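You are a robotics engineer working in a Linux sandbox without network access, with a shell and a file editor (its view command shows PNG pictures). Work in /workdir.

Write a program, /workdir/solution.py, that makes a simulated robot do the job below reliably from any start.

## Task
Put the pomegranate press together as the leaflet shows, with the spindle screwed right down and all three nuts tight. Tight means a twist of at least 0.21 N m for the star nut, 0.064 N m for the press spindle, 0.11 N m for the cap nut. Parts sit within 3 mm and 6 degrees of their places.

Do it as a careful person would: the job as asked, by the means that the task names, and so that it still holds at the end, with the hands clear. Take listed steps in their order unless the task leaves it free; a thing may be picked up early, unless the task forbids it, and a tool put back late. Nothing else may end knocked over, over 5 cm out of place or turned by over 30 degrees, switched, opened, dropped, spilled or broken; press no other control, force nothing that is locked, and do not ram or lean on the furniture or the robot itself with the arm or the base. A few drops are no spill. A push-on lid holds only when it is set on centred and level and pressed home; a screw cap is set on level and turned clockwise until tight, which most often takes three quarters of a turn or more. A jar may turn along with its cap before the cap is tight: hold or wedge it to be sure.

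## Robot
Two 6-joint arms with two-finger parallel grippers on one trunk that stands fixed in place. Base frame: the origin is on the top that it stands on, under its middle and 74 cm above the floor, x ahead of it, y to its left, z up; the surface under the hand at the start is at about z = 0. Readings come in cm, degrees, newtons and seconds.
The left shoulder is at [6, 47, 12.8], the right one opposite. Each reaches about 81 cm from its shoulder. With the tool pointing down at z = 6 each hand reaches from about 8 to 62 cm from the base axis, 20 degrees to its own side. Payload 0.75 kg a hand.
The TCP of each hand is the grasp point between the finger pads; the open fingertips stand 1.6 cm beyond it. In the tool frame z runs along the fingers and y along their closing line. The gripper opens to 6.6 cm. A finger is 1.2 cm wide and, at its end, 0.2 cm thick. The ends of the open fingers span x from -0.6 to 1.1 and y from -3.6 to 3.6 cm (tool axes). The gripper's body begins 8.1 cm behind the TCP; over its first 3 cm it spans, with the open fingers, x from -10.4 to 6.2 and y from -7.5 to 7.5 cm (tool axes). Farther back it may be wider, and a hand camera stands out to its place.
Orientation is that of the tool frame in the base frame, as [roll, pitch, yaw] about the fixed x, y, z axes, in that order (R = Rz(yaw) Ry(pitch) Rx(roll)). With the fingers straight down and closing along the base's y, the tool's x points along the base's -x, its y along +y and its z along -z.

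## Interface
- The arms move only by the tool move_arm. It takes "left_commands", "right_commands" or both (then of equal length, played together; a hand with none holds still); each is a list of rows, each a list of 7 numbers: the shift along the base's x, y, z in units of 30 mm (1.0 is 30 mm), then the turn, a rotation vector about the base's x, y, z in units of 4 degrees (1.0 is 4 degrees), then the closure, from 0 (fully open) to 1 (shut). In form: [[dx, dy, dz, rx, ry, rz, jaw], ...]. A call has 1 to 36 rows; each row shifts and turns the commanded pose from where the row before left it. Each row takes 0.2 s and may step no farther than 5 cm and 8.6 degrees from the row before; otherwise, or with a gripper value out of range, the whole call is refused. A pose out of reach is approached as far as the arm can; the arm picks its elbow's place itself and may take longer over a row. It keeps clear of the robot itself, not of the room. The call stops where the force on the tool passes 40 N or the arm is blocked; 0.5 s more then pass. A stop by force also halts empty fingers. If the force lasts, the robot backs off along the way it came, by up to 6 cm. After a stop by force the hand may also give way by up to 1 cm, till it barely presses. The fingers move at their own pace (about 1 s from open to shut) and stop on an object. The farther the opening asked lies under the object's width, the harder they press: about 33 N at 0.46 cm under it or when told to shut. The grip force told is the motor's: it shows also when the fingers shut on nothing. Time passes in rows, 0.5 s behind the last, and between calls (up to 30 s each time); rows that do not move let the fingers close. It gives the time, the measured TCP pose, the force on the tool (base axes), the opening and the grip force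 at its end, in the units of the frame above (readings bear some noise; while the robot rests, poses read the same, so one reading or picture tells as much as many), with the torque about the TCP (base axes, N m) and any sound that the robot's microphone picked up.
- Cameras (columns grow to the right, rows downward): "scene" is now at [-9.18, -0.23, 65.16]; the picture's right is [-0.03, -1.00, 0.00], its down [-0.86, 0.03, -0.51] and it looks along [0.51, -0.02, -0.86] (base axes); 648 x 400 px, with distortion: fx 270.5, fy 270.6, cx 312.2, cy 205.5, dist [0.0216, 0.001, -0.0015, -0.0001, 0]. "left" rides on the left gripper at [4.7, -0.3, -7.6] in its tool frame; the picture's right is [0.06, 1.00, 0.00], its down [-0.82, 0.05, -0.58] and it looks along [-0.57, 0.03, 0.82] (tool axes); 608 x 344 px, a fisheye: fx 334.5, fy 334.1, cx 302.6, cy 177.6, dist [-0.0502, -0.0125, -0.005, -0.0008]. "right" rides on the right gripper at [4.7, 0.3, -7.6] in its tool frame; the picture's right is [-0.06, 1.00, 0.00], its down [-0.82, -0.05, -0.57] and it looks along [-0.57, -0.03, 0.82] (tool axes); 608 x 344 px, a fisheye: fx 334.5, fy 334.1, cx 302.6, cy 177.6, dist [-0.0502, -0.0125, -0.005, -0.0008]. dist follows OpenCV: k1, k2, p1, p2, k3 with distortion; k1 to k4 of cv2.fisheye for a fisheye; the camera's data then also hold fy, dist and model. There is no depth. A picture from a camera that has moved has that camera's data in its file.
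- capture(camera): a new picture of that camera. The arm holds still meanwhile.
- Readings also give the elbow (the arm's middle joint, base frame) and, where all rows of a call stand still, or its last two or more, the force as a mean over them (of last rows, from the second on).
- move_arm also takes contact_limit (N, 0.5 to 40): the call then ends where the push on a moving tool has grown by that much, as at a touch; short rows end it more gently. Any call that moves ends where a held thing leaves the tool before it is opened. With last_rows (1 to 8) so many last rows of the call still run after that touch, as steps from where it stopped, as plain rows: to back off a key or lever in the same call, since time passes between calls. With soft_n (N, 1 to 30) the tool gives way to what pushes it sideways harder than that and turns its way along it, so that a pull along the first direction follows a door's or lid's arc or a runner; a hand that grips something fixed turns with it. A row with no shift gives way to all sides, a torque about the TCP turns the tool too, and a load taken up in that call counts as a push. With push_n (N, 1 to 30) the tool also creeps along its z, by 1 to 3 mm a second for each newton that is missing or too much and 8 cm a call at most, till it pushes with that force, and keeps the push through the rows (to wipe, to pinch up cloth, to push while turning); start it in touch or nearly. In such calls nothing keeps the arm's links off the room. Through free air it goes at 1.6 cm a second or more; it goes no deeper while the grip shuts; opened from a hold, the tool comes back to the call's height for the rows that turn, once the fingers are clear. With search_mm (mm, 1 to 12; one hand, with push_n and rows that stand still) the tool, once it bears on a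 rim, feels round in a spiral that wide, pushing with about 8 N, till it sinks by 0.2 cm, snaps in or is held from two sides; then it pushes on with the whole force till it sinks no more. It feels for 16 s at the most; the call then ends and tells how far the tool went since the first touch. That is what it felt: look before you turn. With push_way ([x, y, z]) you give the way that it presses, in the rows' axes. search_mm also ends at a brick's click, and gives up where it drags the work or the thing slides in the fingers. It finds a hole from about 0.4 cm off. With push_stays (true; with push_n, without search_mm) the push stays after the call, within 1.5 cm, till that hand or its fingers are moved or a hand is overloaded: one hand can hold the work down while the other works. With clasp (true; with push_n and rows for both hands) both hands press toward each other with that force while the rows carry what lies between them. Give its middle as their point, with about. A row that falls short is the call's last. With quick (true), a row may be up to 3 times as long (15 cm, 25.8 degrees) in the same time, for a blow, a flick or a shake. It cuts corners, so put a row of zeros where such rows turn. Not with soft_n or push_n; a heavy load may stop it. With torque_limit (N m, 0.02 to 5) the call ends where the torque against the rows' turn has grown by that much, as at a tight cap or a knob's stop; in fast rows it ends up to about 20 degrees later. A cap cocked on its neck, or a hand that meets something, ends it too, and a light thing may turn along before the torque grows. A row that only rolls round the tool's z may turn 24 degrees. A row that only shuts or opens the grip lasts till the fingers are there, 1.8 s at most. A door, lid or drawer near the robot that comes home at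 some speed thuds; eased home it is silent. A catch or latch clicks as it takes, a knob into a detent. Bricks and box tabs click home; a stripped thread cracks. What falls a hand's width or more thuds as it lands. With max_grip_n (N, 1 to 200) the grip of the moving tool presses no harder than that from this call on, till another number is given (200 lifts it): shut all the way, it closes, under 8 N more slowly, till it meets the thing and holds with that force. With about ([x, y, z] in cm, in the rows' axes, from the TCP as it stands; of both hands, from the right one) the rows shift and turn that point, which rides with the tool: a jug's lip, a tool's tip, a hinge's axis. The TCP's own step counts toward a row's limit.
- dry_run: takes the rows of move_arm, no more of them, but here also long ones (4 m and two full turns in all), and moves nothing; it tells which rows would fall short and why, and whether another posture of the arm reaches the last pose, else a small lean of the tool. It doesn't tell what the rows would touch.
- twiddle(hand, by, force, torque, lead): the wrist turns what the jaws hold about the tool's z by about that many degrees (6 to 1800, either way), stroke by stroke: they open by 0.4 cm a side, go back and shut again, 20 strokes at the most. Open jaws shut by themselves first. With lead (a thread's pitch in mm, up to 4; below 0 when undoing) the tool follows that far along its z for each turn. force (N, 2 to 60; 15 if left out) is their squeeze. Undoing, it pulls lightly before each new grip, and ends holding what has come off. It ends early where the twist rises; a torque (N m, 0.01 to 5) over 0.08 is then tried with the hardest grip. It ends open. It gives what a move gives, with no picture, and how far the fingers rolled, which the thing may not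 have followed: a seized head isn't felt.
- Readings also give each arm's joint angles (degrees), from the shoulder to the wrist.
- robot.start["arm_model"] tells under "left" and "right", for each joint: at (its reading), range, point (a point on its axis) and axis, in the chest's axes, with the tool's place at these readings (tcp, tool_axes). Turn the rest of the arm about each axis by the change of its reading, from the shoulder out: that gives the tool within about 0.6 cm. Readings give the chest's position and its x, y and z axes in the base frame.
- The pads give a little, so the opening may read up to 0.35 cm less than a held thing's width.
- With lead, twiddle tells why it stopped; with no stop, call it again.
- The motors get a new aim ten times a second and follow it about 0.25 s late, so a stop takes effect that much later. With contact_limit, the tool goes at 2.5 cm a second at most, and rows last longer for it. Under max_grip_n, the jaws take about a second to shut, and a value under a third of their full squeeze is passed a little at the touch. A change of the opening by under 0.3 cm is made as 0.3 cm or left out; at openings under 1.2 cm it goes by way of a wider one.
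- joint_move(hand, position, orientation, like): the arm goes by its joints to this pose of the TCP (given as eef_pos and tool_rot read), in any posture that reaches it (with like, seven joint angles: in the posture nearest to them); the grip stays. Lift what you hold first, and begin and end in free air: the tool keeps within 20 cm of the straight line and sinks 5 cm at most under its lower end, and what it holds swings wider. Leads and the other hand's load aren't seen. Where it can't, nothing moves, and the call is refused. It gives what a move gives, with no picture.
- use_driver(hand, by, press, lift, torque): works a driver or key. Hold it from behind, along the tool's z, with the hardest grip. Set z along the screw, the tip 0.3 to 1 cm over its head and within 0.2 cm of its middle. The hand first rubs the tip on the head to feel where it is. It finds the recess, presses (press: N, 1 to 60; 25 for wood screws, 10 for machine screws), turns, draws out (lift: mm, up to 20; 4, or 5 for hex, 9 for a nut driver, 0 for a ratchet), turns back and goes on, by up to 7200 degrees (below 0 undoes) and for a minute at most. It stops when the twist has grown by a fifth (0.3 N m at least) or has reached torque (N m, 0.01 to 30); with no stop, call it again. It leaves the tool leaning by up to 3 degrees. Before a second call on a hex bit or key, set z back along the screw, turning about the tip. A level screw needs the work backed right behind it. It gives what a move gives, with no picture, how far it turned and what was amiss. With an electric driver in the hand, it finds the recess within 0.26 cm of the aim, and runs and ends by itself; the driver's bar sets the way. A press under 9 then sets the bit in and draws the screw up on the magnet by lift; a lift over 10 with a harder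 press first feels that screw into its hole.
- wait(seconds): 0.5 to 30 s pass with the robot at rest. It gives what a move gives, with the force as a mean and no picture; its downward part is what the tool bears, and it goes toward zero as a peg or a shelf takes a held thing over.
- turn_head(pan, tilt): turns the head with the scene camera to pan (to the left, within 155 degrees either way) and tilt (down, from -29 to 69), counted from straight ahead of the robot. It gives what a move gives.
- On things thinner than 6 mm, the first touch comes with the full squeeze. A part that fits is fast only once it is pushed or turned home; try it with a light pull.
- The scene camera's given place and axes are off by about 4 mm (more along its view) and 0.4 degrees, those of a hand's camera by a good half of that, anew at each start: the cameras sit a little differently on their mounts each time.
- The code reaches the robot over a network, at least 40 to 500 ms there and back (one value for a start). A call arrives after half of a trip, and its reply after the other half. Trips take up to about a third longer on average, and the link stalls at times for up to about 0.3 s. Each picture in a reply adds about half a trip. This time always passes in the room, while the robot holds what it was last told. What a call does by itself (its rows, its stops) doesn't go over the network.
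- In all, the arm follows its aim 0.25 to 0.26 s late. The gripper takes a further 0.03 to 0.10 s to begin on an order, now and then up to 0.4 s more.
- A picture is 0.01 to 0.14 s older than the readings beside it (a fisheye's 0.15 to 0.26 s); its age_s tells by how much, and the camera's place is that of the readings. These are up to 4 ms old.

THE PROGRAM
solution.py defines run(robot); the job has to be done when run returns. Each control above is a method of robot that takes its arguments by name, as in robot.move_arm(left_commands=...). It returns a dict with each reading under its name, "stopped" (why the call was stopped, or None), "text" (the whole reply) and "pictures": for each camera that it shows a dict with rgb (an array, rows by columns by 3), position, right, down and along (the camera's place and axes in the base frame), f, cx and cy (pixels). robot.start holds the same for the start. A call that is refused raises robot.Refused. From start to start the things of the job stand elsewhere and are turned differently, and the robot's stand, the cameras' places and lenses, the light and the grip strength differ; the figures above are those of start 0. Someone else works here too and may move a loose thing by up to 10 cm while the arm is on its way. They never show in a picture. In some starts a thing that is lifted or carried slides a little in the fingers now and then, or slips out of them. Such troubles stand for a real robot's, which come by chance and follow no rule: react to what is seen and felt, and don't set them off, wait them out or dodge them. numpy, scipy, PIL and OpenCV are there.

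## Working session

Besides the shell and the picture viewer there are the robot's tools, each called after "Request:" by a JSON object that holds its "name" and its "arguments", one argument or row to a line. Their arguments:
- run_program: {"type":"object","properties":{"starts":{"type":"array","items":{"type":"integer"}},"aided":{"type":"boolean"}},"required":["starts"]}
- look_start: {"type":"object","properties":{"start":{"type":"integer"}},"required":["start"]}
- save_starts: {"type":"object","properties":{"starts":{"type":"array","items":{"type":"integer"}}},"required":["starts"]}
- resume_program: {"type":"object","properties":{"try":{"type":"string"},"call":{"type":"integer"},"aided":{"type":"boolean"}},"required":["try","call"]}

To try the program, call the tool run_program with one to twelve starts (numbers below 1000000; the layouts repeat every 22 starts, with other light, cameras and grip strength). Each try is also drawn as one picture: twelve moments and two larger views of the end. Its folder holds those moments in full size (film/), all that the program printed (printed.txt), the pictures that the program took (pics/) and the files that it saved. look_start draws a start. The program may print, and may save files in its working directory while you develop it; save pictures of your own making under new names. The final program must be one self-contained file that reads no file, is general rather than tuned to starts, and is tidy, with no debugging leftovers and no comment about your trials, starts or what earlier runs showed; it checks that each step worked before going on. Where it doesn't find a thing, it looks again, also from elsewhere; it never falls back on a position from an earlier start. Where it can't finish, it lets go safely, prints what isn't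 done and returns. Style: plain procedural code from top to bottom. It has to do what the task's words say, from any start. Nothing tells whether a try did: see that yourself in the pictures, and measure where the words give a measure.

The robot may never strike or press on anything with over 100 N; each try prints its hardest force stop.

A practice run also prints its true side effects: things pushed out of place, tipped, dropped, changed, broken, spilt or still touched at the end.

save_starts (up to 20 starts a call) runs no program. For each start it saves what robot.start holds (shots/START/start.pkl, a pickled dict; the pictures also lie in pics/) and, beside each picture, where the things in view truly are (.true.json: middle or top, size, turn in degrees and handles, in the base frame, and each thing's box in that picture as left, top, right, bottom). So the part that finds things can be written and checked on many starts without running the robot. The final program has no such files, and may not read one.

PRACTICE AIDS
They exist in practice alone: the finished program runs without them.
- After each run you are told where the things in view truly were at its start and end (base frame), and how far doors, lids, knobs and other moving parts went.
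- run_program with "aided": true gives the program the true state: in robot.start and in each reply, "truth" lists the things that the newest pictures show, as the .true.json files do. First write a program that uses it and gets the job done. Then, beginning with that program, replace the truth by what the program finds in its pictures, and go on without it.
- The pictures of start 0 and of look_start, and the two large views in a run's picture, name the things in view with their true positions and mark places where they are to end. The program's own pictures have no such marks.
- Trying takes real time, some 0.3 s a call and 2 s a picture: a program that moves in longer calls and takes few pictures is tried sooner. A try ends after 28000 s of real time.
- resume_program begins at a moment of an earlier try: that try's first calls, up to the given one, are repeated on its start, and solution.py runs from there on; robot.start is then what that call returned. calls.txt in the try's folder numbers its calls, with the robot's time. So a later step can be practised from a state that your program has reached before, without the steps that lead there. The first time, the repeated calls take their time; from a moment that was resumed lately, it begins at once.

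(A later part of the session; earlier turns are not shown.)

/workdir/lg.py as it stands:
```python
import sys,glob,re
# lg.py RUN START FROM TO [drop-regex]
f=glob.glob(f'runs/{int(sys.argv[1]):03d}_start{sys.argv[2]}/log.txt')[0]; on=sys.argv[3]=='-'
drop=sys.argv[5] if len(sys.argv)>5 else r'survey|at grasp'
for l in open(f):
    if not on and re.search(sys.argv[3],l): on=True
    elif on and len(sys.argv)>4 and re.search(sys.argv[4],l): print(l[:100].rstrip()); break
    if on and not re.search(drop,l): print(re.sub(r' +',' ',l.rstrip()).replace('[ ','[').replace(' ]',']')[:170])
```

Request:
{"name": "run_program", "arguments": {
  "starts": [163,165,166,167,168,169,170,171,172,173,174,175],
  "aided": true
}}

```text
start 163: the program ran to its end; ended at 1201 s after 503 calls; force stops 0; side effects: none; picture: runs/032_start163/film.png
truly, at the start (base frame, cm): press base middle [32.8, -13.4, 9.5], turned -98.0 degrees; juice cup middle [51.1, -22.0, 2.0], turned -1.0 degrees; seed catcher middle [16.5, -26.9, 1.0], turned -78.0 degrees; juice pan middle [36.3, 9.2, 0.8], turned 5.0 degrees; drain disc middle [22.6, 2.0, 0.6], turned -3.0 degrees; press basket middle [17.3, 17.6, 2.8], turned -143.0 degrees; press plunger middle [14.5, -9.7, 2.9], turned -85.0 degrees; spacer tube middle [48.0, -31.0, 5.3], turned -90.0 degrees; spacer tube middle [48.0, -36.0, 5.3], turned -90.0 degrees; crossbar middle [29.1, -44.2, 0.9], turned 53.0 degrees; washer middle [48.1, -46.8, 1.7], turned -90.0 degrees; washer middle [48.1, -51.4, 1.7], turned -90.0 degrees; hand grip middle [6.3, -25.0, 0.6], turned 102.0 degrees; star nut middle [38.0, -28.5, 0.9], turned 69.0 degrees; star nut middle [39.6, -38.2, 0.9], turned 32.0 degrees; press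 spindle middle [50.7, -41.0, 2.1], turned -94.0 degrees
truly, at the end (base frame, cm): press base middle [35.3, -11.0, 9.5], turned -115.0 degrees; juice cup middle [30.8, -8.8, 3.4], turned 47.0 degrees; seed catcher middle [30.7, -8.7, 4.7], turned -70.0 degrees; juice pan middle [36.9, -11.8, 7.0], turned -115.0 degrees; press basket middle [38.3, -12.3, 9.4], turned -65.0 degrees; press plunger middle [38.3, -12.4, 10.7], turned -128.0 degrees; spacer tube middle [41.3, -6.2, 11.2], turned -107.0 degrees; spacer tube middle [35.5, -18.5, 11.2], turned 95.0 degrees; crossbar middle [38.4, -12.4, 16.7], turned -115.0 degrees; washer middle [35.5, -18.6, 17.7], turned -60.0 degrees; hand grip middle [6.3, -25.0, 0.6], turned 102.0 degrees; star nut middle [38.0, -28.5, 0.9], turned 69.0 degrees; star nut middle [41.2, -6.2, 19.1], turned -109.0 degrees; press spindle middle [50.7, -41.0, 2.1], turned 7.0 degrees; cap nut middle [29.5, -55.3, 0.9], turned 35.0 degrees; glazed scallop middle [27.4, 47.2, 1.4], turned 90.0 degrees
['== washer 2 call 401 shot 96 t=912.3'] ['Trouble: the fingers did not close on the star 1.', 'Trouble: no free way to a pose.', 'Trouble: no free way to a pose.', 'Trouble: no free way to a pose.', 'Trouble: no free way to a pose.', 'Trouble: no free way to a pose.', 'Trouble: no free way to a pose.', 'Trouble: no free way to a pose.']

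start 165: the program ran to its end; ended at 2117 s after 976 calls; force stops 0; side effects: none; picture: runs/032_start165/film.png
truly, at the start (base frame, cm): press base middle [32.8, -17.7, 9.5], turned -87.0 degrees; juice cup middle [29.3, -38.6, 2.0], turned -146.0 degrees; seed catcher middle [17.8, -9.3, 1.0], turned -103.0 degrees; juice pan middle [44.2, 10.3, 0.8], turned 77.0 degrees; drain disc middle [28.2, -3.7, 0.6], turned 177.0 degrees; press basket middle [29.3, 5.7, 2.8], turned 114.0 degrees; press plunger middle [30.0, 17.3, 2.9], turned -78.0 degrees; spacer tube middle [47.8, -30.2, 5.3], turned -90.0 degrees; spacer tube middle [47.8, -35.2, 5.3], turned -90.0 degrees; crossbar middle [46.5, -18.3, 0.9], turned 86.0 degrees; hand grip middle [21.2, -45.0, 0.6], turned 180.0 degrees; star nut middle [36.1, -31.3, 0.9], turned -69.0 degrees; star nut middle [36.1, -37.0, 0.9], turned 88.0 degrees; press spindle middle [65.4, -25.8, 1.3], turned 54.0 degrees; cap nut middle [35.9, -46.1, 0.9], turned 130.0 degrees; tasting pick middle [45.3, 48.4, 4.3], turned -90.0 degrees
truly, at the end (base frame, cm): press base middle [32.7, -17.7, 9.5], turned -87.0 degrees; juice cup middle [27.7, -17.9, 3.4], turned 71.0 degrees; seed catcher middle [27.8, -17.9, 4.7], turned 37.0 degrees; juice pan middle [34.6, -17.5, 7.0], turned -87.0 degrees; drain disc middle [36.1, -17.4, 7.2], turned -166.0 degrees; press basket middle [36.1, -17.4, 9.4], turned 0.0 degrees; press plunger middle [36.1, -17.5, 10.7], turned 180.0 degrees; spacer tube middle [35.8, -10.8, 11.2], turned 85.0 degrees; spacer tube middle [36.4, -24.4, 11.2], turned -172.0 degrees; crossbar middle [36.1, -17.6, 16.7], turned -87.0 degrees; washer middle [35.8, -10.7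, 17.6], turned 65.0 degrees; washer middle [36.4, -24.3, 17.6], turned -86.0 degrees; hand grip middle [36.0, -17.6, 20.4], turned -128.0 degrees; star nut middle [35.8, -10.7, 18.6], turned -144.0 degrees; star nut middle [36.5, -24.3, 18.6], turned -159.0 degrees; press spindle middle [36.1, -17.6, 17.9], turned -129.0 degrees
['== cap call 975 shot 180 t=2109.5'] ['Trouble: the tube 2 slipped out of the fingers.', 'The press is put together.']

start 166: the program ran to its end; ended at 2435 s after 1040 calls; force stops 0; side effects: none; picture: runs/032_start166/film.png
truly, at the start (base frame, cm): press base middle [35.9, -8.5, 9.5], turned -85.0 degrees; juice cup middle [58.1, -19.0, 2.0], turned -173.0 degrees; seed catcher middle [13.0, -18.2, 1.0], turned 0.0 degrees; juice pan middle [37.0, 11.4, 0.8], turned -88.0 degrees; drain disc middle [16.5, -8.1, 0.6], turned 33.0 degrees; press basket middle [23.4, 11.3, 2.8], turned 51.0 degrees; press plunger middle [6.5, 13.4, 2.9], turned -10.0 degrees; spacer tube middle [41.9, -25.1, 5.3], turned -89.0 degrees; spacer tube middle [41.9, -30.1, 5.3], turned -89.0 degrees; crossbar middle [28.8, -34.1, 0.9], turned -101.0 degrees; washer middle [42.1, -40.9, 1.7], turned -89.0 degrees; washer middle [42.2, -45.5, 1.7], turned -89.0 degrees; hand grip middle [18.9, -39.5, 0.6], turned 97.0 degrees; star nut middle [35.6, -23.3, 0.9], turned 94.0 degrees; star nut middle [35.6, -36.0, 0.9], turned 96.0 degrees; press spindle middle [44.6, -34.9, 2.1], turned 152.0 degrees
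truly, at the end (base frame, cm): press base middle [33.0, -10.8, 9.5], turned -61.0 degrees; juice cup middle [28.7, -13.1, 3.4], turned -124.0 degrees; seed catcher middle [28.7, -13.0, 4.7], turned -61.0 degrees; juice pan middle [34.7, -9.8, 7.0], turned -61.0 degrees; drain disc middle [36.0, -9.0, 7.2], turned 30.0 degrees; press basket middle [36.1, -9.0, 9.4], turned -13.0 degrees; press plunger middle [36.2, -8.9, 10.7], turned 91.0 degrees; spacer tube middle [32.7, -3.1, 11.2], turned 65.0 degrees; spacer tube middle [39.3, -15.1, 11.2], turned -172.0 degrees; crossbar middle [36.0, -9.0, 16.7], turned 119.0 degrees; hand grip middle [36.0, -9.0, 20.4], turned -85.0 degrees; star nut middle [32.7, -3.2, 18.6], turned 60.0 degrees; star nut middle [39.3, -15.1, 18.6], turned 48.0 degrees; cap nut middle [36.0, -9.0, 21.9], turned -11.0 degrees; tasting pick middle [40.3, 53.4, 4.3], turned -90.0 degrees; tasting pick middle [40.3, 48.9, 4.3], turned -90.0 degrees
['== cap call 1039 shot 183 t=2427.3'] ['Trouble: the pan slipped out of the fingers.', 'Trouble: the cap is not where it was seen.', 'The press is put together.']

start 167: the program ran to its end; ended at 3108 s after 1074 calls; force stops 0; side effects: press nut0 on the floor; picture: runs/032_start167/film.png
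truly, at the start (base frame, cm): press base middle [33.2, -10.1, 9.5], turned -78.0 degrees; juice cup middle [19.3, -26.6, 2.0], turned -102.0 degrees; seed catcher middle [18.0, -18.4, 1.0], turned -105.0 degrees; juice pan middle [42.3, 12.9, 0.8], turned -88.0 degrees; drain disc middle [23.8, 17.0, 0.6], turned 157.0 degrees; press basket middle [12.3, 12.9, 2.8], turned -156.0 degrees; press plunger middle [34.2, 26.7, 2.9], turned -176.0 degrees; spacer tube middle [47.3, -25.2, 5.3], turned -91.0 degrees; spacer tube middle [47.2, -30.2, 5.3], turned -91.0 degrees; crossbar middle [34.5, -31.5, 0.9], turned -90.0 degrees; washer middle [47.0, -41.0, 1.7], turned -91.0 degrees; washer middle [46.9, -45.6, 1.7], turned -91.0 degrees; hand grip middle [24.1, -47.9, 0.6], turned 167.0 degrees; star nut middle [39.2, -25.4, 0.9], turned 94.0 degrees; star nut middle [40.4, -31.1, 0.9], turned -15.0 degrees; press spindle middle [60.7, -38.1, 1.3], turned 119.0 degrees
truly, at the end (base frame, cm): press base middle [32.4, -11.2, 9.5], turned -67.0 degrees; juice cup middle [27.8, -13.1, 3.4], turned -70.0 degrees; seed catcher middle [27.9, -13.2, 4.7], turned -43.0 degrees; juice pan middle [34.1, -10.5, 7.0], turned -67.0 degrees; press basket middle [35.7, -9.8, 9.4], turned 113.0 degrees; press plunger middle [35.8, -9.9, 10.7], turned -125.0 degrees; spacer tube middle [32.9, -3.7, 11.2], turned 76.0 degrees; spacer tube middle [38.1, -16.0, 11.2], turned -15.0 degrees; crossbar middle [35.4, -9.8, 16.7], turned 113.0 degrees; washer middle [32.9, -3.6, 17.7], turned -15.0 degrees; washer middle [38.2, -16.1, 17.7], turned 30.0 degrees; hand grip middle [24.1, -47.9, 0.6], turned 167.0 degrees; star nut middle [40.4, -31.1, 0.9], turned -15.0 degrees;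 press spindle middle [60.7, -38.1, 1.3], turned 119.0 degrees; glazed scallop middle [27.4, 52.2, 1.4], turned 90.0 degrees; glazed scallop middle [27.4, 46.0, 1.4], turned 160.0 degrees
['== washer 2 call 602 shot 128 t=1581.5'] ['Trouble: the basket is not where it was seen.', 'Trouble: the star 1 is not on its seat.', 'Trouble: the star 1 is not to be found.', 'Trouble: the star 1 is not to be found.', 'Trouble: the star 1 is not to be found.', 'Trouble: the star 1 is not to be found.', 'Trouble: the star 1 is not to be found.', 'CRASH ^^^^^^^^^^^^^^^^^^^^^^^^^^']

start 168: the program ran to its end; ended at 2033 s after 939 calls; force stops 0; side effects: none; picture: runs/032_start168/film.png
truly, at the start (base frame, cm): press base middle [29.3, -16.6, 9.5], turned -95.0 degrees; juice cup middle [59.5, -45.9, 2.0], turned 108.0 degrees; seed catcher middle [16.8, -32.3, 1.0], turned 19.0 degrees; juice pan middle [41.8, 6.8, 0.8], turned 68.0 degrees; drain disc middle [14.4, -9.8, 0.6], turned -43.0 degrees; press basket middle [26.3, 2.6, 2.8], turned -103.0 degrees; press plunger middle [25.7, 17.9, 2.9], turned 34.0 degrees; spacer tube middle [46.4, -29.5, 5.3], turned -90.0 degrees; spacer tube middle [46.4, -34.5, 5.3], turned -90.0 degrees; crossbar middle [30.0, -36.2, 0.9], turned -76.0 degrees; washer middle [46.4, -45.3, 1.7], turned -90.0 degrees; washer middle [46.4, -49.9, 1.7], turned -90.0 degrees; hand grip middle [20.6, -46.7, 0.6], turned -101.0 degrees; star nut middle [45.7, -12.8, 0.9], turned -16.0 degrees; star nut middle [45.9, -23.8, 0.9], turned -144.0 degrees; press spindle middle [52.3, -35.4, 1.3], turned 46.0 degrees
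truly, at the end (base frame, cm): press base middle [29.3, -16.6, 9.5], turned -95.0 degrees; juice cup middle [24.4, -16.1, 3.4], turned -141.0 degrees; seed catcher middle [24.5, -16.1, 4.7], turned 130.0 degrees; juice pan middle [31.2, -16.8, 7.0], turned -95.0 degrees; drain disc middle [32.8, -16.9, 7.2], turned 69.0 degrees; press basket middle [32.8, -16.9, 9.4], turned 28.0 degrees; press plunger middle [32.7, -17.0, 10.7], turned 164.0 degrees; spacer tube middle [33.4, -10.1, 11.2], turned -73.0 degrees; spacer tube middle [32.1, -23.6, 11.2], turned -73.0 degrees; crossbar middle [32.7, -16.9, 16.7], turned 85.0 degrees; hand grip middle [32.7, -16.9, 20.4], turned 26.0 degrees; star nut middle [32.1, -23.6, 18.6], turned 143.0 degrees; star nut middle [33.3, -10.1, 18.6], turned -91.0 degrees; cap nut middle [32.7, -16.9, 21.9], turned -167.0 degrees; glazed scallop middle [27.5, 47.2, 1.4], turned 90.0 degrees; oil cruet middle [21.0, -66.0, 3.8], turned -90.0 degrees
['== cap call 938 shot 178 t=2025.1'] ['Trouble: the pan is not where it was seen.', 'Trouble: the disc slipped out of the fingers.', 'The press is put together.']

start 169: the program ran to its end; ended at 2201 s after 873 calls; force stops 0; side effects: none; picture: runs/032_start169/film.png
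truly, at the start (base frame, cm): press base middle [27.9, -6.2, 9.5], turned -103.0 degrees; juice cup middle [42.6, -3.3, 2.0], turned -5.0 degrees; seed catcher middle [19.3, -25.4, 1.0], turned -88.0 degrees; juice pan middle [36.7, 18.0, 0.8], turned 66.0 degrees; drain disc middle [18.8, 18.1, 0.6], turned -51.0 degrees; press basket middle [12.0, 7.5, 2.8], turned -173.0 degrees; press plunger middle [19.3, 30.7, 2.9], turned 76.0 degrees; spacer tube middle [41.5, -24.5, 5.3], turned -90.0 degrees; spacer tube middle [41.5, -29.5, 5.3], turned -90.0 degrees; crossbar middle [52.4, -28.7, 0.9], turned -81.0 degrees; washer middle [41.4, -40.3, 1.7], turned -90.0 degrees; washer middle [41.4, -44.9, 1.7], turned -90.0 degrees; hand grip middle [23.6, -49.9, 0.6], turned -51.0 degrees; star nut middle [30.5, -28.9, 0.9], turned 112.0 degrees; star nut middle [33.0, -35.0, 0.9], turned -15.0 degrees; press spindle middle [41.4, -35.0, 4.9], turned -90.0 degrees
truly, at the end (base frame, cm): press base middle [26.2, -9.3, 9.5], turned -100.0 degrees; juice cup middle [21.2, -8.4, 3.4], turned 153.0 degrees; seed catcher middle [21.3, -8.3, 4.7], turned -7.0 degrees; juice pan middle [28.0, -9.5, 7.0], turned -100.0 degrees; press basket middle [29.6, -9.6, 9.4], turned 35.0 degrees; press plunger middle [29.6, -9.5, 10.7], turned -70.0 degrees; spacer tube middle [30.6, -3.2, 11.2], turned 70.0 degrees; spacer tube middle [28.3, -16.6, 11.2], turned -167.0 degrees; crossbar middle [29.5, -9.9, 16.7], turned -100.0 degrees; hand grip middle [23.6, -49.9, 0.6], turned -51.0 degrees; star nut middle [30.6, -3.1, 18.6], turned -96.0 degrees; star nut middle [27.8, -15.1, 19.1], turned 166.0 degrees; press spindle middle [42.0, -34.5, 4.9], turned -101.0 degrees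; cap nut middle [16.2, -38.6, 0.9], turned -33.0 degrees; tasting pick middle [40.3, 53.4, 4.3], turned -90.0 degrees; tasting pick middle [40.3, 48.9, 4.3], turned -90.0 degrees
['== star 1 call 667 shot 133 t=1562.0'] ['Trouble: the fingers did not close on the disc.', 'Trouble: the star 2 is not on its seat.', "Trouble: the star 2 can't be taken that way.", 'Trouble: the star 2 is not where it was seen.', 'Trouble: the star 2 is not where it was seen.', 'Trouble: the star 2 is not to be found.', 'Trouble: the star 2 is not where it was seen.', 'Trouble: the star 2 is not where it was seen.']

start 170: the program ran to its end; ended at 3027 s after 1066 calls; force stops 0; side effects: none; picture: runs/032_start170/film.png
truly, at the start (base frame, cm): press base middle [32.0, -6.1, 9.5], turned -93.0 degrees; juice cup middle [17.9, -15.3, 2.0], turned 14.0 degrees; seed catcher middle [51.1, -45.8, 1.0], turned -8.0 degrees; juice pan middle [34.2, 13.1, 0.8], turned -179.0 degrees; drain disc middle [10.2, 25.2, 0.6], turned -34.0 degrees; press basket middle [17.4, 14.0, 2.8], turned 107.0 degrees; press plunger middle [34.5, 26.9, 2.9], turned 16.0 degrees; spacer tube middle [48.7, -17.6, 5.3], turned -89.0 degrees; spacer tube middle [48.8, -22.6, 5.3], turned -89.0 degrees; crossbar middle [22.7, -31.4, 0.9], turned 58.0 degrees; washer middle [49.0, -33.4, 1.7], turned -89.0 degrees; washer middle [49.0, -38.0, 1.7], turned -89.0 degrees; hand grip middle [23.4, -44.5, 0.6], turned 177.0 degrees; star nut middle [37.2, -33.6, 0.9], turned -5.0 degrees; star nut middle [36.6, -39.2, 0.9], turned -27.0 degrees; press spindle middle [52.9, -29.9, 1.3], turned -44.0 degrees
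truly, at the end (base frame, cm): press base middle [30.5, -11.3, 9.5], turned -77.0 degrees; juice cup middle [25.7, -12.4, 3.4], turned 88.0 degrees; seed catcher middle [25.7, -12.3, 4.7], turned 133.0 degrees; juice pan middle [32.4, -10.8, 7.0], turned -77.0 degrees; press basket middle [33.9, -10.3, 9.4], turned -101.0 degrees; press plunger middle [33.9, -10.2, 10.7], turned 88.0 degrees; spacer tube middle [32.4, -3.8, 11.2], turned 79.0 degrees; spacer tube middle [35.3, -17.2, 11.2], turned -85.0 degrees; crossbar middle [33.9, -10.6, 16.7], turned 103.0 degrees; hand grip middle [33.9, -10.6, 20.4], turned 134.0 degrees; star nut middle [32.3, -3.9, 18.6], turned -61.0 degrees; star nut middle [35.4, -17.1, 18.6], turned -17.0 degrees; press spindle middle [33.9, -10.6, 17.9], turned 134.0 degrees; cap nut middle [33.9, -10.6, 21.9], turned 29.0 degrees; tasting pick middle [40.3, 53.4, 4.3], turned -90.0 degrees; tasting pick middle [40.3, 48.9, 4.3], turned -90.0 degrees
['== cap call 1065 shot 182 t=3018.5'] ['Trouble: the cup is not where it was seen.', 'The press is put together.']

start 171: the program ran to its end; ended at 2629 s after 1012 calls; force stops 2, the hardest at 52 N; side effects: none; picture: runs/032_start171/film.png
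truly, at the start (base frame, cm): press base middle [32.1, -15.0, 9.5], turned -90.0 degrees; juice cup middle [55.1, -22.6, 2.0], turned 33.0 degrees; seed catcher middle [45.5, -18.4, 1.0], turned 102.0 degrees; juice pan middle [36.6, 8.6, 0.8], turned 53.0 degrees; drain disc middle [37.7, 29.1, 0.6], turned 152.0 degrees; press basket middle [14.1, -7.4, 2.8], turned 9.0 degrees; press plunger middle [17.8, 7.1, 2.9], turned -91.0 degrees; spacer tube middle [50.7, -30.2, 5.3], turned -96.0 degrees; spacer tube middle [50.2, -35.2, 5.3], turned -96.0 degrees; crossbar middle [34.8, -39.5, 0.9], turned -88.0 degrees; washer middle [49.0, -46.0, 1.7], turned -96.0 degrees; washer middle [48.6, -50.5, 1.7], turned -96.0 degrees; hand grip middle [22.6, -32.5, 0.6], turned -131.0 degrees; star nut middle [41.7, -31.8, 0.9], turned 79.0 degrees; star nut middle [35.7, -27.8, 0.9], turned 95.0 degrees; press spindle middle [49.6, -40.7, 4.9], turned -96.0 degrees
truly, at the end (base frame, cm): press base middle [32.0, -15.1, 9.5], turned -89.0 degrees; juice cup middle [27.0, -15.2, 3.4], turned -46.0 degrees; seed catcher middle [27.2, -15.2, 4.7], turned 14.0 degrees; juice pan middle [33.9, -15.0, 7.0], turned -89.0 degrees; drain disc middle [35.5, -14.9, 7.2], turned -70.0 degrees; press basket middle [35.5, -14.8, 9.4], turned -34.0 degrees; press plunger middle [35.4, -14.7, 10.7], turned -59.0 degrees; spacer tube middle [35.4, -8.2, 11.2], turned 68.0 degrees; spacer tube middle [35.5, -21.9, 11.2], turned 39.0 degrees; crossbar middle [35.4, -15.1, 16.7], turned 91.0 degrees; hand grip middle [35.4, -15.1, 20.4], turned -24.0 degrees; star nut middle [35.3, -8.2, 18.6], turned 50.0 degrees; star nut middle [35.5, -21.8, 18.6], turned 95.0 degrees; press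 spindle middle [35.4, -15.1, 17.9], turned 157.0 degrees; cap nut middle [35.4, -15.1, 21.9], turned -93.0 degrees; glazed scallop middle [27.4, 47.2, 1.4], turned 90.0 degrees
['== cap call 1011 shot 184 t=2620.7'] ["Trouble: the star 2 can't be taken that way.", 'Trouble: the hand does not get to the grip.', 'The press is put together.']

start 172: the program ran to its end; ended at 2206 s after 1023 calls; force stops 0; side effects: none; picture: runs/032_start172/film.png
truly, at the start (base frame, cm): press base middle [30.3, -7.0, 9.5], turned -83.0 degrees; juice cup middle [26.2, -24.3, 2.0], turned 99.0 degrees; seed catcher middle [8.5, -16.0, 1.0], turned -143.0 degrees; juice pan middle [45.0, 13.3, 0.8], turned 95.0 degrees; drain disc middle [30.4, 27.5, 0.6], turned 94.0 degrees; press basket middle [24.4, 8.1, 2.8], turned -83.0 degrees; press plunger middle [14.4, 16.0, 2.9], turned 140.0 degrees; spacer tube middle [46.5, -24.5, 5.3], turned -90.0 degrees; spacer tube middle [46.5, -29.5, 5.3], turned -90.0 degrees; crossbar middle [46.7, -6.1, 0.9], turned 115.0 degrees; washer middle [46.5, -40.3, 1.7], turned -90.0 degrees; hand grip middle [20.9, -45.6, 0.6], turned -127.0 degrees; star nut middle [49.5, -18.7, 0.9], turned -129.0 degrees; star nut middle [39.2, -37.9, 0.9], turned 111.0 degrees; press spindle middle [61.0, -32.8, 1.3], turned -10.0 degrees; cap nut middle [31.9, -40.5, 0.9], turned -66.0 degrees
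truly, at the end (base frame, cm): press base middle [29.2, -10.7, 9.5], turned -76.0 degrees; juice cup middle [24.4, -11.9, 3.4], turned -173.0 degrees; seed catcher middle [24.3, -11.8, 4.7], turned 83.0 degrees; juice pan middle [31.0, -10.2, 7.0], turned -76.0 degrees; drain disc middle [32.5, -9.7, 7.2], turned -121.0 degrees; press basket middle [32.4, -9.7, 9.4], turned -102.0 degrees; press plunger middle [32.5, -9.7, 10.7], turned 124.0 degrees; spacer tube middle [30.9, -3.3, 11.2], turned 82.0 degrees; spacer tube middle [34.2, -16.5, 11.2], turned 136.0 degrees; crossbar middle [32.5, -9.8, 16.7], turned 104.0 degrees; hand grip middle [32.5, -9.8, 20.4], turned -10.0 degrees; star nut middle [34.2, -16.4, 18.6], turned -120.0 degrees; star nut middle [30.8, -3.3, 18.6], turned -24.0 degrees; cap nut middle [32.5, -9.8, 21.9], turned 27.0 degrees; glazed scallop middle [27.4, 52.2, 1.4], turned 90.0 degrees; oil cruet middle [21.0, -61.0, 3.8], turned -90.0 degrees
['== cap call 1022 shot 186 t=2198.5'] ['Trouble: the star 1 is not where it was seen.', 'The press is put together.']

start 173: the program ran to its end; ended at 2509 s after 879 calls; force stops 0; side effects: none; picture: runs/032_start173/film.png
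truly, at the start (base frame, cm): press base middle [29.3, -9.9, 9.5], turned -1.0 degrees; juice cup middle [43.1, -11.7, 2.0], turned -78.0 degrees; seed catcher middle [22.3, -28.2, 1.0], turned 72.0 degrees; juice pan middle [39.2, 16.8, 0.8], turned -86.0 degrees; drain disc middle [12.7, 15.6, 0.6], turned -31.0 degrees; press basket middle [10.9, -7.5, 2.8], turned -159.0 degrees; press plunger middle [24.4, 20.0, 2.9], turned 120.0 degrees; spacer tube middle [41.5, -24.5, 5.3], turned -90.0 degrees; spacer tube middle [41.5, -29.5, 5.3], turned -90.0 degrees; crossbar middle [29.4, -31.5, 0.9], turned -90.0 degrees; washer middle [41.4, -40.3, 1.7], turned -90.0 degrees; washer middle [41.4, -44.9, 1.7], turned -90.0 degrees; hand grip middle [12.7, -24.1, 0.6], turned -30.0 degrees; star nut middle [41.8, -18.4, 0.9], turned -174.0 degrees; star nut middle [34.3, -39.8, 0.9], turned -92.0 degrees; press spindle middle [47.6, -29.8, 1.3], turned -119.0 degrees
truly, at the end (base frame, cm): press base middle [27.5, -9.2, 9.5], turned 1.0 degrees; juice cup middle [27.6, -14.3, 3.4], turned 73.0 degrees; seed catcher middle [27.7, -14.2, 4.7], turned 3.0 degrees; juice pan middle [27.5, -7.3, 7.0], turned 1.0 degrees; press basket middle [27.5, -5.6, 9.4], turned 54.0 degrees; press plunger middle [27.5, -5.6, 10.7], turned 3.0 degrees; spacer tube middle [20.7, -5.9, 11.2], turned -16.0 degrees; crossbar middle [27.5, -5.8, 16.7], turned -179.0 degrees; washer middle [20.9, -8.3, 2.1], turned 102.0 degrees; washer middle [41.4, -44.9, 1.7], turned -90.0 degrees; hand grip middle [12.7, -24.1, 0.6], turned -30.0 degrees; star nut middle [41.8, -18.4, 0.9], turned -174.0 degrees; star nut middle [34.3, -39.8, 0.9], turned -92.0 degrees; press spindle middle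 [47.6, -29.8, 1.3], turned -119.0 degrees; cap nut middle [34.2, -44.8, 0.9], turned 145.0 degrees; tasting pick middle [40.3, 53.4, 4.3], turned -90.0 degrees
['== bar call 473 shot 103 t=1160.8'] ["Trouble: the pan can't be taken.", 'Trouble: the bar is not where it was seen.', 'Trouble: the washer 1 does not go into its place.', 'Trouble: the washer 1 slipped out of the fingers.', 'Trouble: the washer 1 is not on its seat.', 'Trouble: the washer 1 is not where it was seen.', 'Trouble: the washer 1 is not where it was seen.', 'Trouble: the washer 1 is not to be found.']

start 174: the program ran to its end; ended at 2671 s after 1056 calls; force stops 0; side effects: none; picture: runs/032_start174/film.png
truly, at the start (base frame, cm): press base middle [39.1, -8.9, 9.5], turned -1.0 degrees; juice cup middle [17.7, -17.0, 2.0], turned -96.0 degrees; seed catcher middle [21.6, -42.2, 1.0], turned -157.0 degrees; juice pan middle [41.3, 19.8, 0.8], turned 63.0 degrees; drain disc middle [7.3, 16.6, 0.6], turned -9.0 degrees; press basket middle [23.4, -5.6, 2.8], turned -63.0 degrees; press plunger middle [18.5, 5.3, 2.9], turned 140.0 degrees; spacer tube middle [46.5, -24.5, 5.3], turned -90.0 degrees; spacer tube middle [46.5, -29.5, 5.3], turned -90.0 degrees; crossbar middle [14.9, -31.6, 0.9], turned -18.0 degrees; washer middle [46.5, -40.3, 1.7], turned -90.0 degrees; washer middle [46.5, -44.9, 1.7], turned -90.0 degrees; hand grip middle [32.3, -35.9, 0.6], turned 154.0 degrees; star nut middle [29.7, -23.4, 0.9], turned 85.0 degrees; star nut middle [36.2, -26.9, 0.9], turned 79.0 degrees; press spindle middle [60.0, -32.7, 1.3], turned -177.0 degrees
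truly, at the end (base frame, cm): press base middle [32.7, -11.4, 9.5], turned -21.0 degrees; juice cup middle [30.8, -16.1, 3.4], turned -167.0 degrees; seed catcher middle [30.9, -16.2, 4.7], turned -47.0 degrees; juice pan middle [33.4, -9.6, 7.0], turned -22.0 degrees; press basket middle [34.1, -8.1, 9.4], turned 50.0 degrees; press plunger middle [34.3, -8.1, 10.7], turned -63.0 degrees; spacer tube middle [27.6, -5.8, 11.2], turned -11.0 degrees; spacer tube middle [40.3, -10.6, 11.2], turned 31.0 degrees; crossbar middle [33.8, -8.2, 16.7], turned 159.0 degrees; hand grip middle [32.3, -35.9, 0.6], turned 154.0 degrees; star nut middle [40.2, -10.7, 18.6], turned 176.0 degrees; star nut middle [27.6, -5.7, 18.6], turned 28.0 degrees; press spindle middle [60.0, -32.7, 1.3], turned -177.0 degrees; cap nut middle [29.7, -49.4, 0.9], turned -122.0 degrees; glazed scallop middle [27.4, 52.2, 1.4], turned 90.0 degrees; oil cruet middle [21.0, -61.0, 3.8], turned -90.0 degrees
['== star 2 call 721 shot 153 t=1605.7'] ["Trouble: the catcher can't be taken that way.", "Trouble: the disc can't be taken that way.", 'Trouble: the spindle is not where it was seen.', 'Trouble: the spindle is not to be found.', 'Trouble: the spindle is not to be found.', 'Trouble: the spindle is not to be found.', 'Trouble: the spindle is not where it was seen.', 'Trouble: the spindle is not where it was seen.']

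start 175: the program ran to its end; ended at 2424 s after 972 calls; force stops 0; side effects: none; picture: runs/032_start175/film.png
truly, at the start (base frame, cm): press base middle [29.5, -15.6, 9.5], turned 174.0 degrees; juice cup middle [4.8, -28.5, 2.0], turned -121.0 degrees; seed catcher middle [48.9, -25.0, 1.0], turned 90.0 degrees; juice pan middle [34.3, 6.0, 0.8], turned -178.0 degrees; drain disc middle [25.8, 23.7, 0.6], turned -145.0 degrees; press basket middle [17.7, 0.1, 2.8], turned -67.0 degrees; press plunger middle [11.4, 16.6, 2.9], turned 91.0 degrees; spacer tube middle [41.5, -29.5, 5.3], turned -90.0 degrees; spacer tube middle [41.5, -34.5, 5.3], turned -90.0 degrees; crossbar middle [14.8, -18.8, 0.9], turned 97.0 degrees; washer middle [41.5, -45.3, 1.7], turned -90.0 degrees; washer middle [41.5, -49.9, 1.7], turned -90.0 degrees; hand grip middle [20.3, -36.8, 0.6], turned 120.0 degrees; star nut middle [33.2, -29.4, 0.9], turned 95.0 degrees; star nut middle [32.2, -39.9, 0.9], turned -88.0 degrees; press spindle middle [49.2, -46.8, 1.3], turned 93.0 degrees
truly, at the end (base frame, cm): press base middle [29.6, -15.6, 9.5], turned 175.0 degrees; juice cup middle [30.1, -10.6, 3.4], turned 99.0 degrees; seed catcher middle [30.1, -10.8, 4.7], turned -17.0 degrees; juice pan middle [29.5, -17.5, 7.0], turned 175.0 degrees; drain disc middle [29.4, -19.1, 7.2], turned -103.0 degrees; press basket middle [29.4, -19.1, 9.4], turned -133.0 degrees; press plunger middle [29.3, -19.2, 10.7], turned 56.0 degrees; spacer tube middle [36.1, -19.6, 11.2], turned -47.0 degrees; spacer tube middle [22.5, -18.4, 11.2], turned 47.0 degrees; crossbar middle [29.4, -19.0, 16.7], turned -5.0 degrees; hand grip middle [29.4, -19.0, 20.4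], turned 147.0 degrees; star nut middle [22.5, -18.4, 18.6], turned -24.0 degrees; star nut middle [36.0, -19.7, 18.7], turned -34.0 degrees; cap nut middle [29.4, -19.0, 21.9], turned -14.0 degrees; tasting pick middle [40.3, 48.4, 4.3], turned -90.0 degrees; tasting pick middle [40.3, 43.9, 4.3], turned -90.0 degrees
['== cap call 971 shot 175 t=2415.5'] ['Trouble: the disc is not where it was seen.', 'The press is put together.']
```

```bash
cd /workdir && python lg.py 32 163 '== washer 1' 'zzz' 'survey' | cut -c1-210 | head -70
```

```text
== washer 1 call 373 shot 88 t=852.0
 grasp 1.97
 look 0.44 0.8 [0.3 -0. -0.02] 0
 look 0.39 0.8 [-0.02 0.01 -0.] 0
 look 0.43 0.78 [0.01 0.01 0.03] 0
 at grasp [-0. 0.09 -0.11] [0.01 0.08 0.09 0.03 -0.4 0.04]
 gap 1.41 29.0
 held 0.38 14 [-0.04 -0. -0.01 -0.02 -0.03 -0.03]
 line up 0.43 [0.49 -0. 1.31 -0.05 179.59 0.03]
 held 0.38 14 [0. -0. 0. -0. -0. -0.]
 est-true (mid) [-0.12 0.04 -0.03] tilt 0.0 1.0 yaw
 down 0.8 0.13 0.85 [-0.12 -0.05] [-0.9, -2.7, -2.0]
 held 0.23 31 [0.01 -0.01 -0. 0.01 0.01 -0.04]
 threaded 0.23 [-0.65 -0.65] 1.6 | true [6.89 -0.01 18.4] tilt 2 yaw 53 base [36.2 -13.9 -98.]
 down 0.3 0 0.51 [-0.09 -0.11] [7.6, 8.1, 3.1]
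 held 0.19 31 [-0. 0. -0. -0. -0. 0.]
 threaded 0.19 [-0.96 -0.96] 0.4 | true [6.79 -0.02 18.1] tilt 1 yaw 52 base [36.2 -13.9 -98.]
 seated 0.33@0.08 0.32@0.27 0.23@0.43 [-0.13 0.02] | true [6.8 -0.02 17.6] tilt 0 yaw 52 base [36.2 -13.9 -98.]
== washer 2 call 401 shot 96 t=912.3
 grasp 2.96
 look 0.47 0.87 [0.2 0.45 0.07] -18
 look 0.49 0.93 [0.03 -0.03 0.03] 0
 look 0.44 0.9 [-0.01 -0. -0.03] 0
 at grasp [0.2 -0.02 0.06] [0.07 0.2 -0.05 -0.25 -0.07 -0.04]
 gap 3.0 17.2
 held 0.47 14 [0. -0. -0.03 -0.01 0.07 0.23]
 line up 0.46 [0.2 -0. 0.93 0.36 179.9 0.02]
 held 0.43 14 [-0. 0. 0. 0. 0.06 0.15]
 est-true (mid) [-0.13 0.13 -0.06] tilt 0.2 0.0 yaw
 down 0.6 0.13 0.69 [-0.08 -0.05] [2.0, 1.4, 5.7]
 seated 0.46@0.71 0.46@0.72 0.37@0.73 [-0.13 0.06] | true [-6.82 -0.12 18.5] tilt 0 yaw -75 base [36.2 -13.9 -98.]
 seated 0.47@0.76 0.47@0.77 0.37@0.78 [-0.1 0.04] | true [-6.82 -0.12 18.5] tilt 0 yaw -75 base [36.2 -13.9 -98.]
 seated 0.47@0.75 0.47@0.76 0.37@0.76 [-0.09 0.03] | true [-6.82 -0.12 18.5] tilt 0 yaw -75 base [36.2 -13.9 -98.]
 stroke 149 2.7 0.0 [1.0, 1.2, 0.0] 5.2
 stroke 149 2.74 0.02 [2.7, 3.1, 0.3] 6.1
 stroke 149 2.74 0.04 [4.6, 8.5, 4.3] 5.7
Trouble: the fingers did not close on the star 1.
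 ? call 452 shot 104 t 1026.2 est [35.41 -6.42 18.26] [([38.0, -28.5, 0.0], 0), ([37.0, -7.1, 18.5], 0)]
 seated 0.00@0.00 0.00@0.60 0.00@1.20 [0. 0.] | true [-6.84 -0.08 18.2] tilt 0 yaw 6 base [38.4 -12.4 -115.]
 seated 0.45@0.51 0.46@0.54 0.36@0.58 [0.02 -0.06] | true [-6.84 -0.08 18.2] tilt 0 yaw 6 base [38.4 -12.4 -115.]
Trouble: no free way to a pose.
 ? call 460 shot 107 t 1055.5 est [39.59 -5.49 18.06] [([38.0, -28.5, 0.0], 0), ([41.2, -6.2, 18.2], 0)]
 seated 0.00@0.00 0.00@0.60 0.00@1.20 [0. 0.] | true [-6.84 -0.08 18.2] tilt 0 yaw 6 base [38.4 -12.4 -115.]
 seated 0.47@0.51 0.47@0.54 0.38@0.57 [0.04 -0.05] | true [-6.84 -0.08 18.2] tilt 0 yaw 6 base [38.4 -12.4 -115.]
Trouble: no free way to a pose.
 ? call 467 shot 110 t 1078.6 est [39.59 -5.46 18.05] [([38.0, -28.5, 0.0], 0), ([41.2, -6.2, 18.2], 0)]
 seated 0.00@0.00 0.00@0.60 0.00@1.20 [0. 0.] | true [-6.84 -0.08 18.2] tilt 0 yaw 6 base [38.4 -12.4 -115.]
 seated 0.46@0.40 0.46@0.44 0.37@0.47 [-0.03 -0.04] | true [-6.84 -0.08 18.2] tilt 0 yaw 6 base [38.4 -12.4 -115.]
Trouble: no free way to a pose.
 ? call 474 shot 113 t 1101.7 est [39.52 -5.48 17.73] [([38.0, -28.5, 0.0], 0), ([41.2, -6.2, 18.2], 0)]
 seated 0.00@0.00 0.00@0.60 0.00@1.20 [0. 0.] | true [-6.84 -0.08 18.2] tilt 0 yaw 6 base [38.4 -12.4 -115.]
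 seated 0.47@0.52 0.47@0.55 0.38@0.58 [0.04 -0.01] | true [-6.84 -0.08 18.2] tilt 0 yaw 6 base [38.4 -12.4 -115.]
Trouble: no free way to a pose.
 ? call 481 shot 116 t 1123.4 est [39.56 -5.43 18.07] [([38.0, -28.5, 0.0], 0), ([41.2, -6.2, 18.2], 0)]
 seated 0.00@0.00 0.00@0.60 0.00@1.20 [0. 0.] | true [-6.84 -0.08 18.2] tilt 0 yaw 6 base [38.4 -12.4 -115.]
 seated 0.46@0.49 0.47@0.53 0.37@0.56 [0.03 0.] | true [-6.84 -0.08 18.2] tilt 0 yaw 6 base [38.4 -12.4 -115.]
Trouble: no free way to a pose.
 ? call 488 shot 119 t 1146.3 est [39.55 -5.42 18.02] [([38.0, -28.5, 0.0], 0), ([41.2, -6.2, 18.2], 0)]
 seated 0.00@0.00 0.00@0.60 0.00@1.20 [0. 0.] | true [-6.84 -0.08 18.2] tilt 0 yaw 6 base [38.4 -12.4 -115.]
 seated 0.47@0.52 0.47@0.55 0.38@0.58 [0.03 -0.02] | true [-6.84 -0.08 18.2] tilt 0 yaw 6 base [38.4 -12.4 -115.]
Trouble: no free way to a pose.
 ? call 495 shot 122 t 1170.0 est [39.55 -5.42 18.07] [([38.0, -28.5, 0.0], 0), ([41.2, -6.2, 18.2], 0)]
 seated 0.00@0.00 0.00@0.60 0.00@1.20 [0. 0.] | true [-6.84 -0.08 18.2] tilt 0 yaw 6 base [38.4 -12.4 -115.]
 seated 0.47@0.50 0.48@0.53 0.38@0.56 [0.02 -0.] | true [-6.84 -0.08 18.2] tilt 0 yaw 6 base [38.4 -12.4 -115.]
Trouble: no free way to a pose.
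 ? call 502 shot 125 t 1194.3 est [39.56 -5.43 18.05] [([38.0, -28.5, 0.0], 0), ([41.2, -6.2, 18.2], 0)]
Not fitted: star 1, star 2, spindle, grip, cap.
```

```bash
cd /workdir && python lg.py 32 167 '== washer 2' 'zzz' 'survey' | cut -c1-210 | head -32; echo ------; python lg.py 32 169 '== star 1' 'zzz' 'survey' | cut -c1-210 | head -40
```

```text
== washer 2 call 602 shot 128 t=1581.5
 grasp 2.97
 look 0.47 0.88 [-0.15 0.19 0.08] -19
 look 0.47 0.92 [-0.11 0.01 0.06] 0
 look 0.46 0.89 [0.04 -0.05 -0.02] 0
 at grasp [-0.15 0.01 -0.11] [0.05 -0.07 0.1 0.07 -0.08 -0.23]
 gap 3.0 17.7
 held 0.54 14 [0.01 0.02 -0.05 -0.03 0.09 -7.41]
 line up 0.42 [0.19 0.02 0.95 11.62 -179.47 -0.06]
 held 0.53 14 [0. 0. -0. -0.04 0.01 -0.12]
 est-true (mid) [0.02 -0.04 0.05] tilt 0.4 1.0 yaw
 down 0.6 0.13 0.98 [-0.2 0.07] [-1.8, -3.9, 2.4]
 !! 628 move_arm None ['heard: thud, thud, thud, thud']
 !! 629 move_arm None ['heard: thud']
 seated 0.09@-0.72 0.06@0.66 0.05@0.99 [-0.01 0.08] | true [21.44 -3.81 0.] tilt 0 yaw 52 base [35.5 -9.9 -67.]
 seated 0.08@-0.93 0.08@0.88 0.07@0.98 [-0.06 0.01] | true [21.44 -3.81 0.] tilt 0 yaw 52 base [35.5 -9.9 -67.]
 seated 0.17@0.49 0.17@0.59 0.13@0.74 [-0.05 0.1] | true [21.44 -3.81 0.] tilt 0 yaw 52 base [35.5 -9.9 -67.]
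 seated 0.08@0.38 0.08@0.51 0.07@1.32 [0.01 0.05] | true [21.44 -3.81 0.] tilt 0 yaw 52 base [35.5 -9.9 -67.]
Trouble: the star 1 is not on its seat.
 ? call 636 shot 137 t 1665.0 est [32.33 -3.65 18.19] [([44.2, 104.1, -72.4], 90), ([40.4, -31.1, 0.0], 0)]
 sweep ['star 1'] {}
 sweep ['star 1'] {}
 sweep ['star 1'] {}
 sweep ['star 1'] {}
 sweep ['star 1'] {}
 sweep ['star 1'] {}
 sweep ['star 1'] {}
 sweep ['star 1'] {}
 sweep ['star 1'] {}
 sweep ['star 1'] {}
 sweep ['star 1'] {}
 sweep ['star 1'] {}
------
== star 1 call 667 shot 133 t=1562.0
 grasp 2.96
 look 0.5 0.92 [-0.72 0.46 -0.02] -6
 look 0.52 0.94 [-0.02 -0.01 -0.] 0
 look 0.49 0.9 [0.01 0. -0.] 0
 at grasp [-0.05 0.11 0.02] [0.09 0.03 -0.01 0.21 -0.12 -0.]
 gap 3.0 18.0
 held 0.56 14 [-0.02 -0. -0.03 -0.02 0.06 0.08]
 line up 0.41 [0.22 -0. 0.93 -0.12 -179.83 -0.03]
 held 0.54 14 [-0. 0. 0. -0.02 0.05 0.04]
 est-true (mid) [0.04 0.05 -0.01] tilt 0.1 0.0 yaw
 down 0.6 0.13 0.99 [-0.13 -0.05] [-2.6, -3.4, 6.9]
 seated 0.08@-0.75 0.10@0.82 0.06@0.88 [-0.07 -0.03] | true [6.33 -0.88 19.1] tilt 90 yaw -94 base [29.5 -9.9 -100.]
 seated 0.13@-0.17 0.10@0.03 0.09@0.98 [-0.05 -0.1] | true [6.33 -0.88 19.1] tilt 90 yaw -94 base [29.5 -9.9 -100.]
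 seated 0.17@0.52 0.16@0.85 0.15@1.96 [-0.03 -0.06] | true [6.33 -0.88 19.1] tilt 90 yaw -94 base [29.5 -9.9 -100.]
 seated 0.12@-0.13 0.09@0.08 0.07@0.84 [-0.14 0.03] | true [6.33 -0.88 19.1] tilt 90 yaw -94 base [29.5 -9.9 -100.]
Trouble: the star 2 is not on its seat.
 ? call 701 shot 142 t 1641.7 est [29.01 -17.15 18.21] [([30.6, -3.1, 17.7], 0), ([27.6, -16.0, 19.1], 90)]
 grasp 2.38
 look 0.35 0.1 [4.7 1.2 0.] -1
Trouble: the star 2 can't be taken that way.
 ? call 707 shot 144 t 1663.1 est [53.19 -3.13 0.] [([30.6, -3.1, 17.7], 0), ([27.6, -16.0, 19.1], 90)]
 grasp 2.31
 look 0.14 0.02 [1.37 -1.8 0.] 10
Trouble: the star 2 is not where it was seen.
 ? call 712 shot 146 t 1682.1 est [44.38 -22.15 0.] [([30.6, -3.1, 17.7], 0), ([27.6, -16.0, 19.1], 90)]
 grasp 2.41
 look 0.25 0.04 [4.36 1.35 0.02] 1
Trouble: the star 2 is not where it was seen.
 ? call 717 shot 148 t 1700.7 est [48.48 -4.37 0.] [([30.6, -3.1, 17.7], 0), ([27.6, -16.0, 19.1], 90)]
 sweep ['star 2'] {}
 sweep ['star 2'] {}
 sweep ['star 2'] {}
 sweep ['star 2'] {}
 sweep ['star 2'] {}
 sweep ['star 2'] {}
 sweep ['star 2'] {}
 sweep ['star 2'] {}
 sweep ['star 2'] {}
 sweep ['star 2'] {}
```

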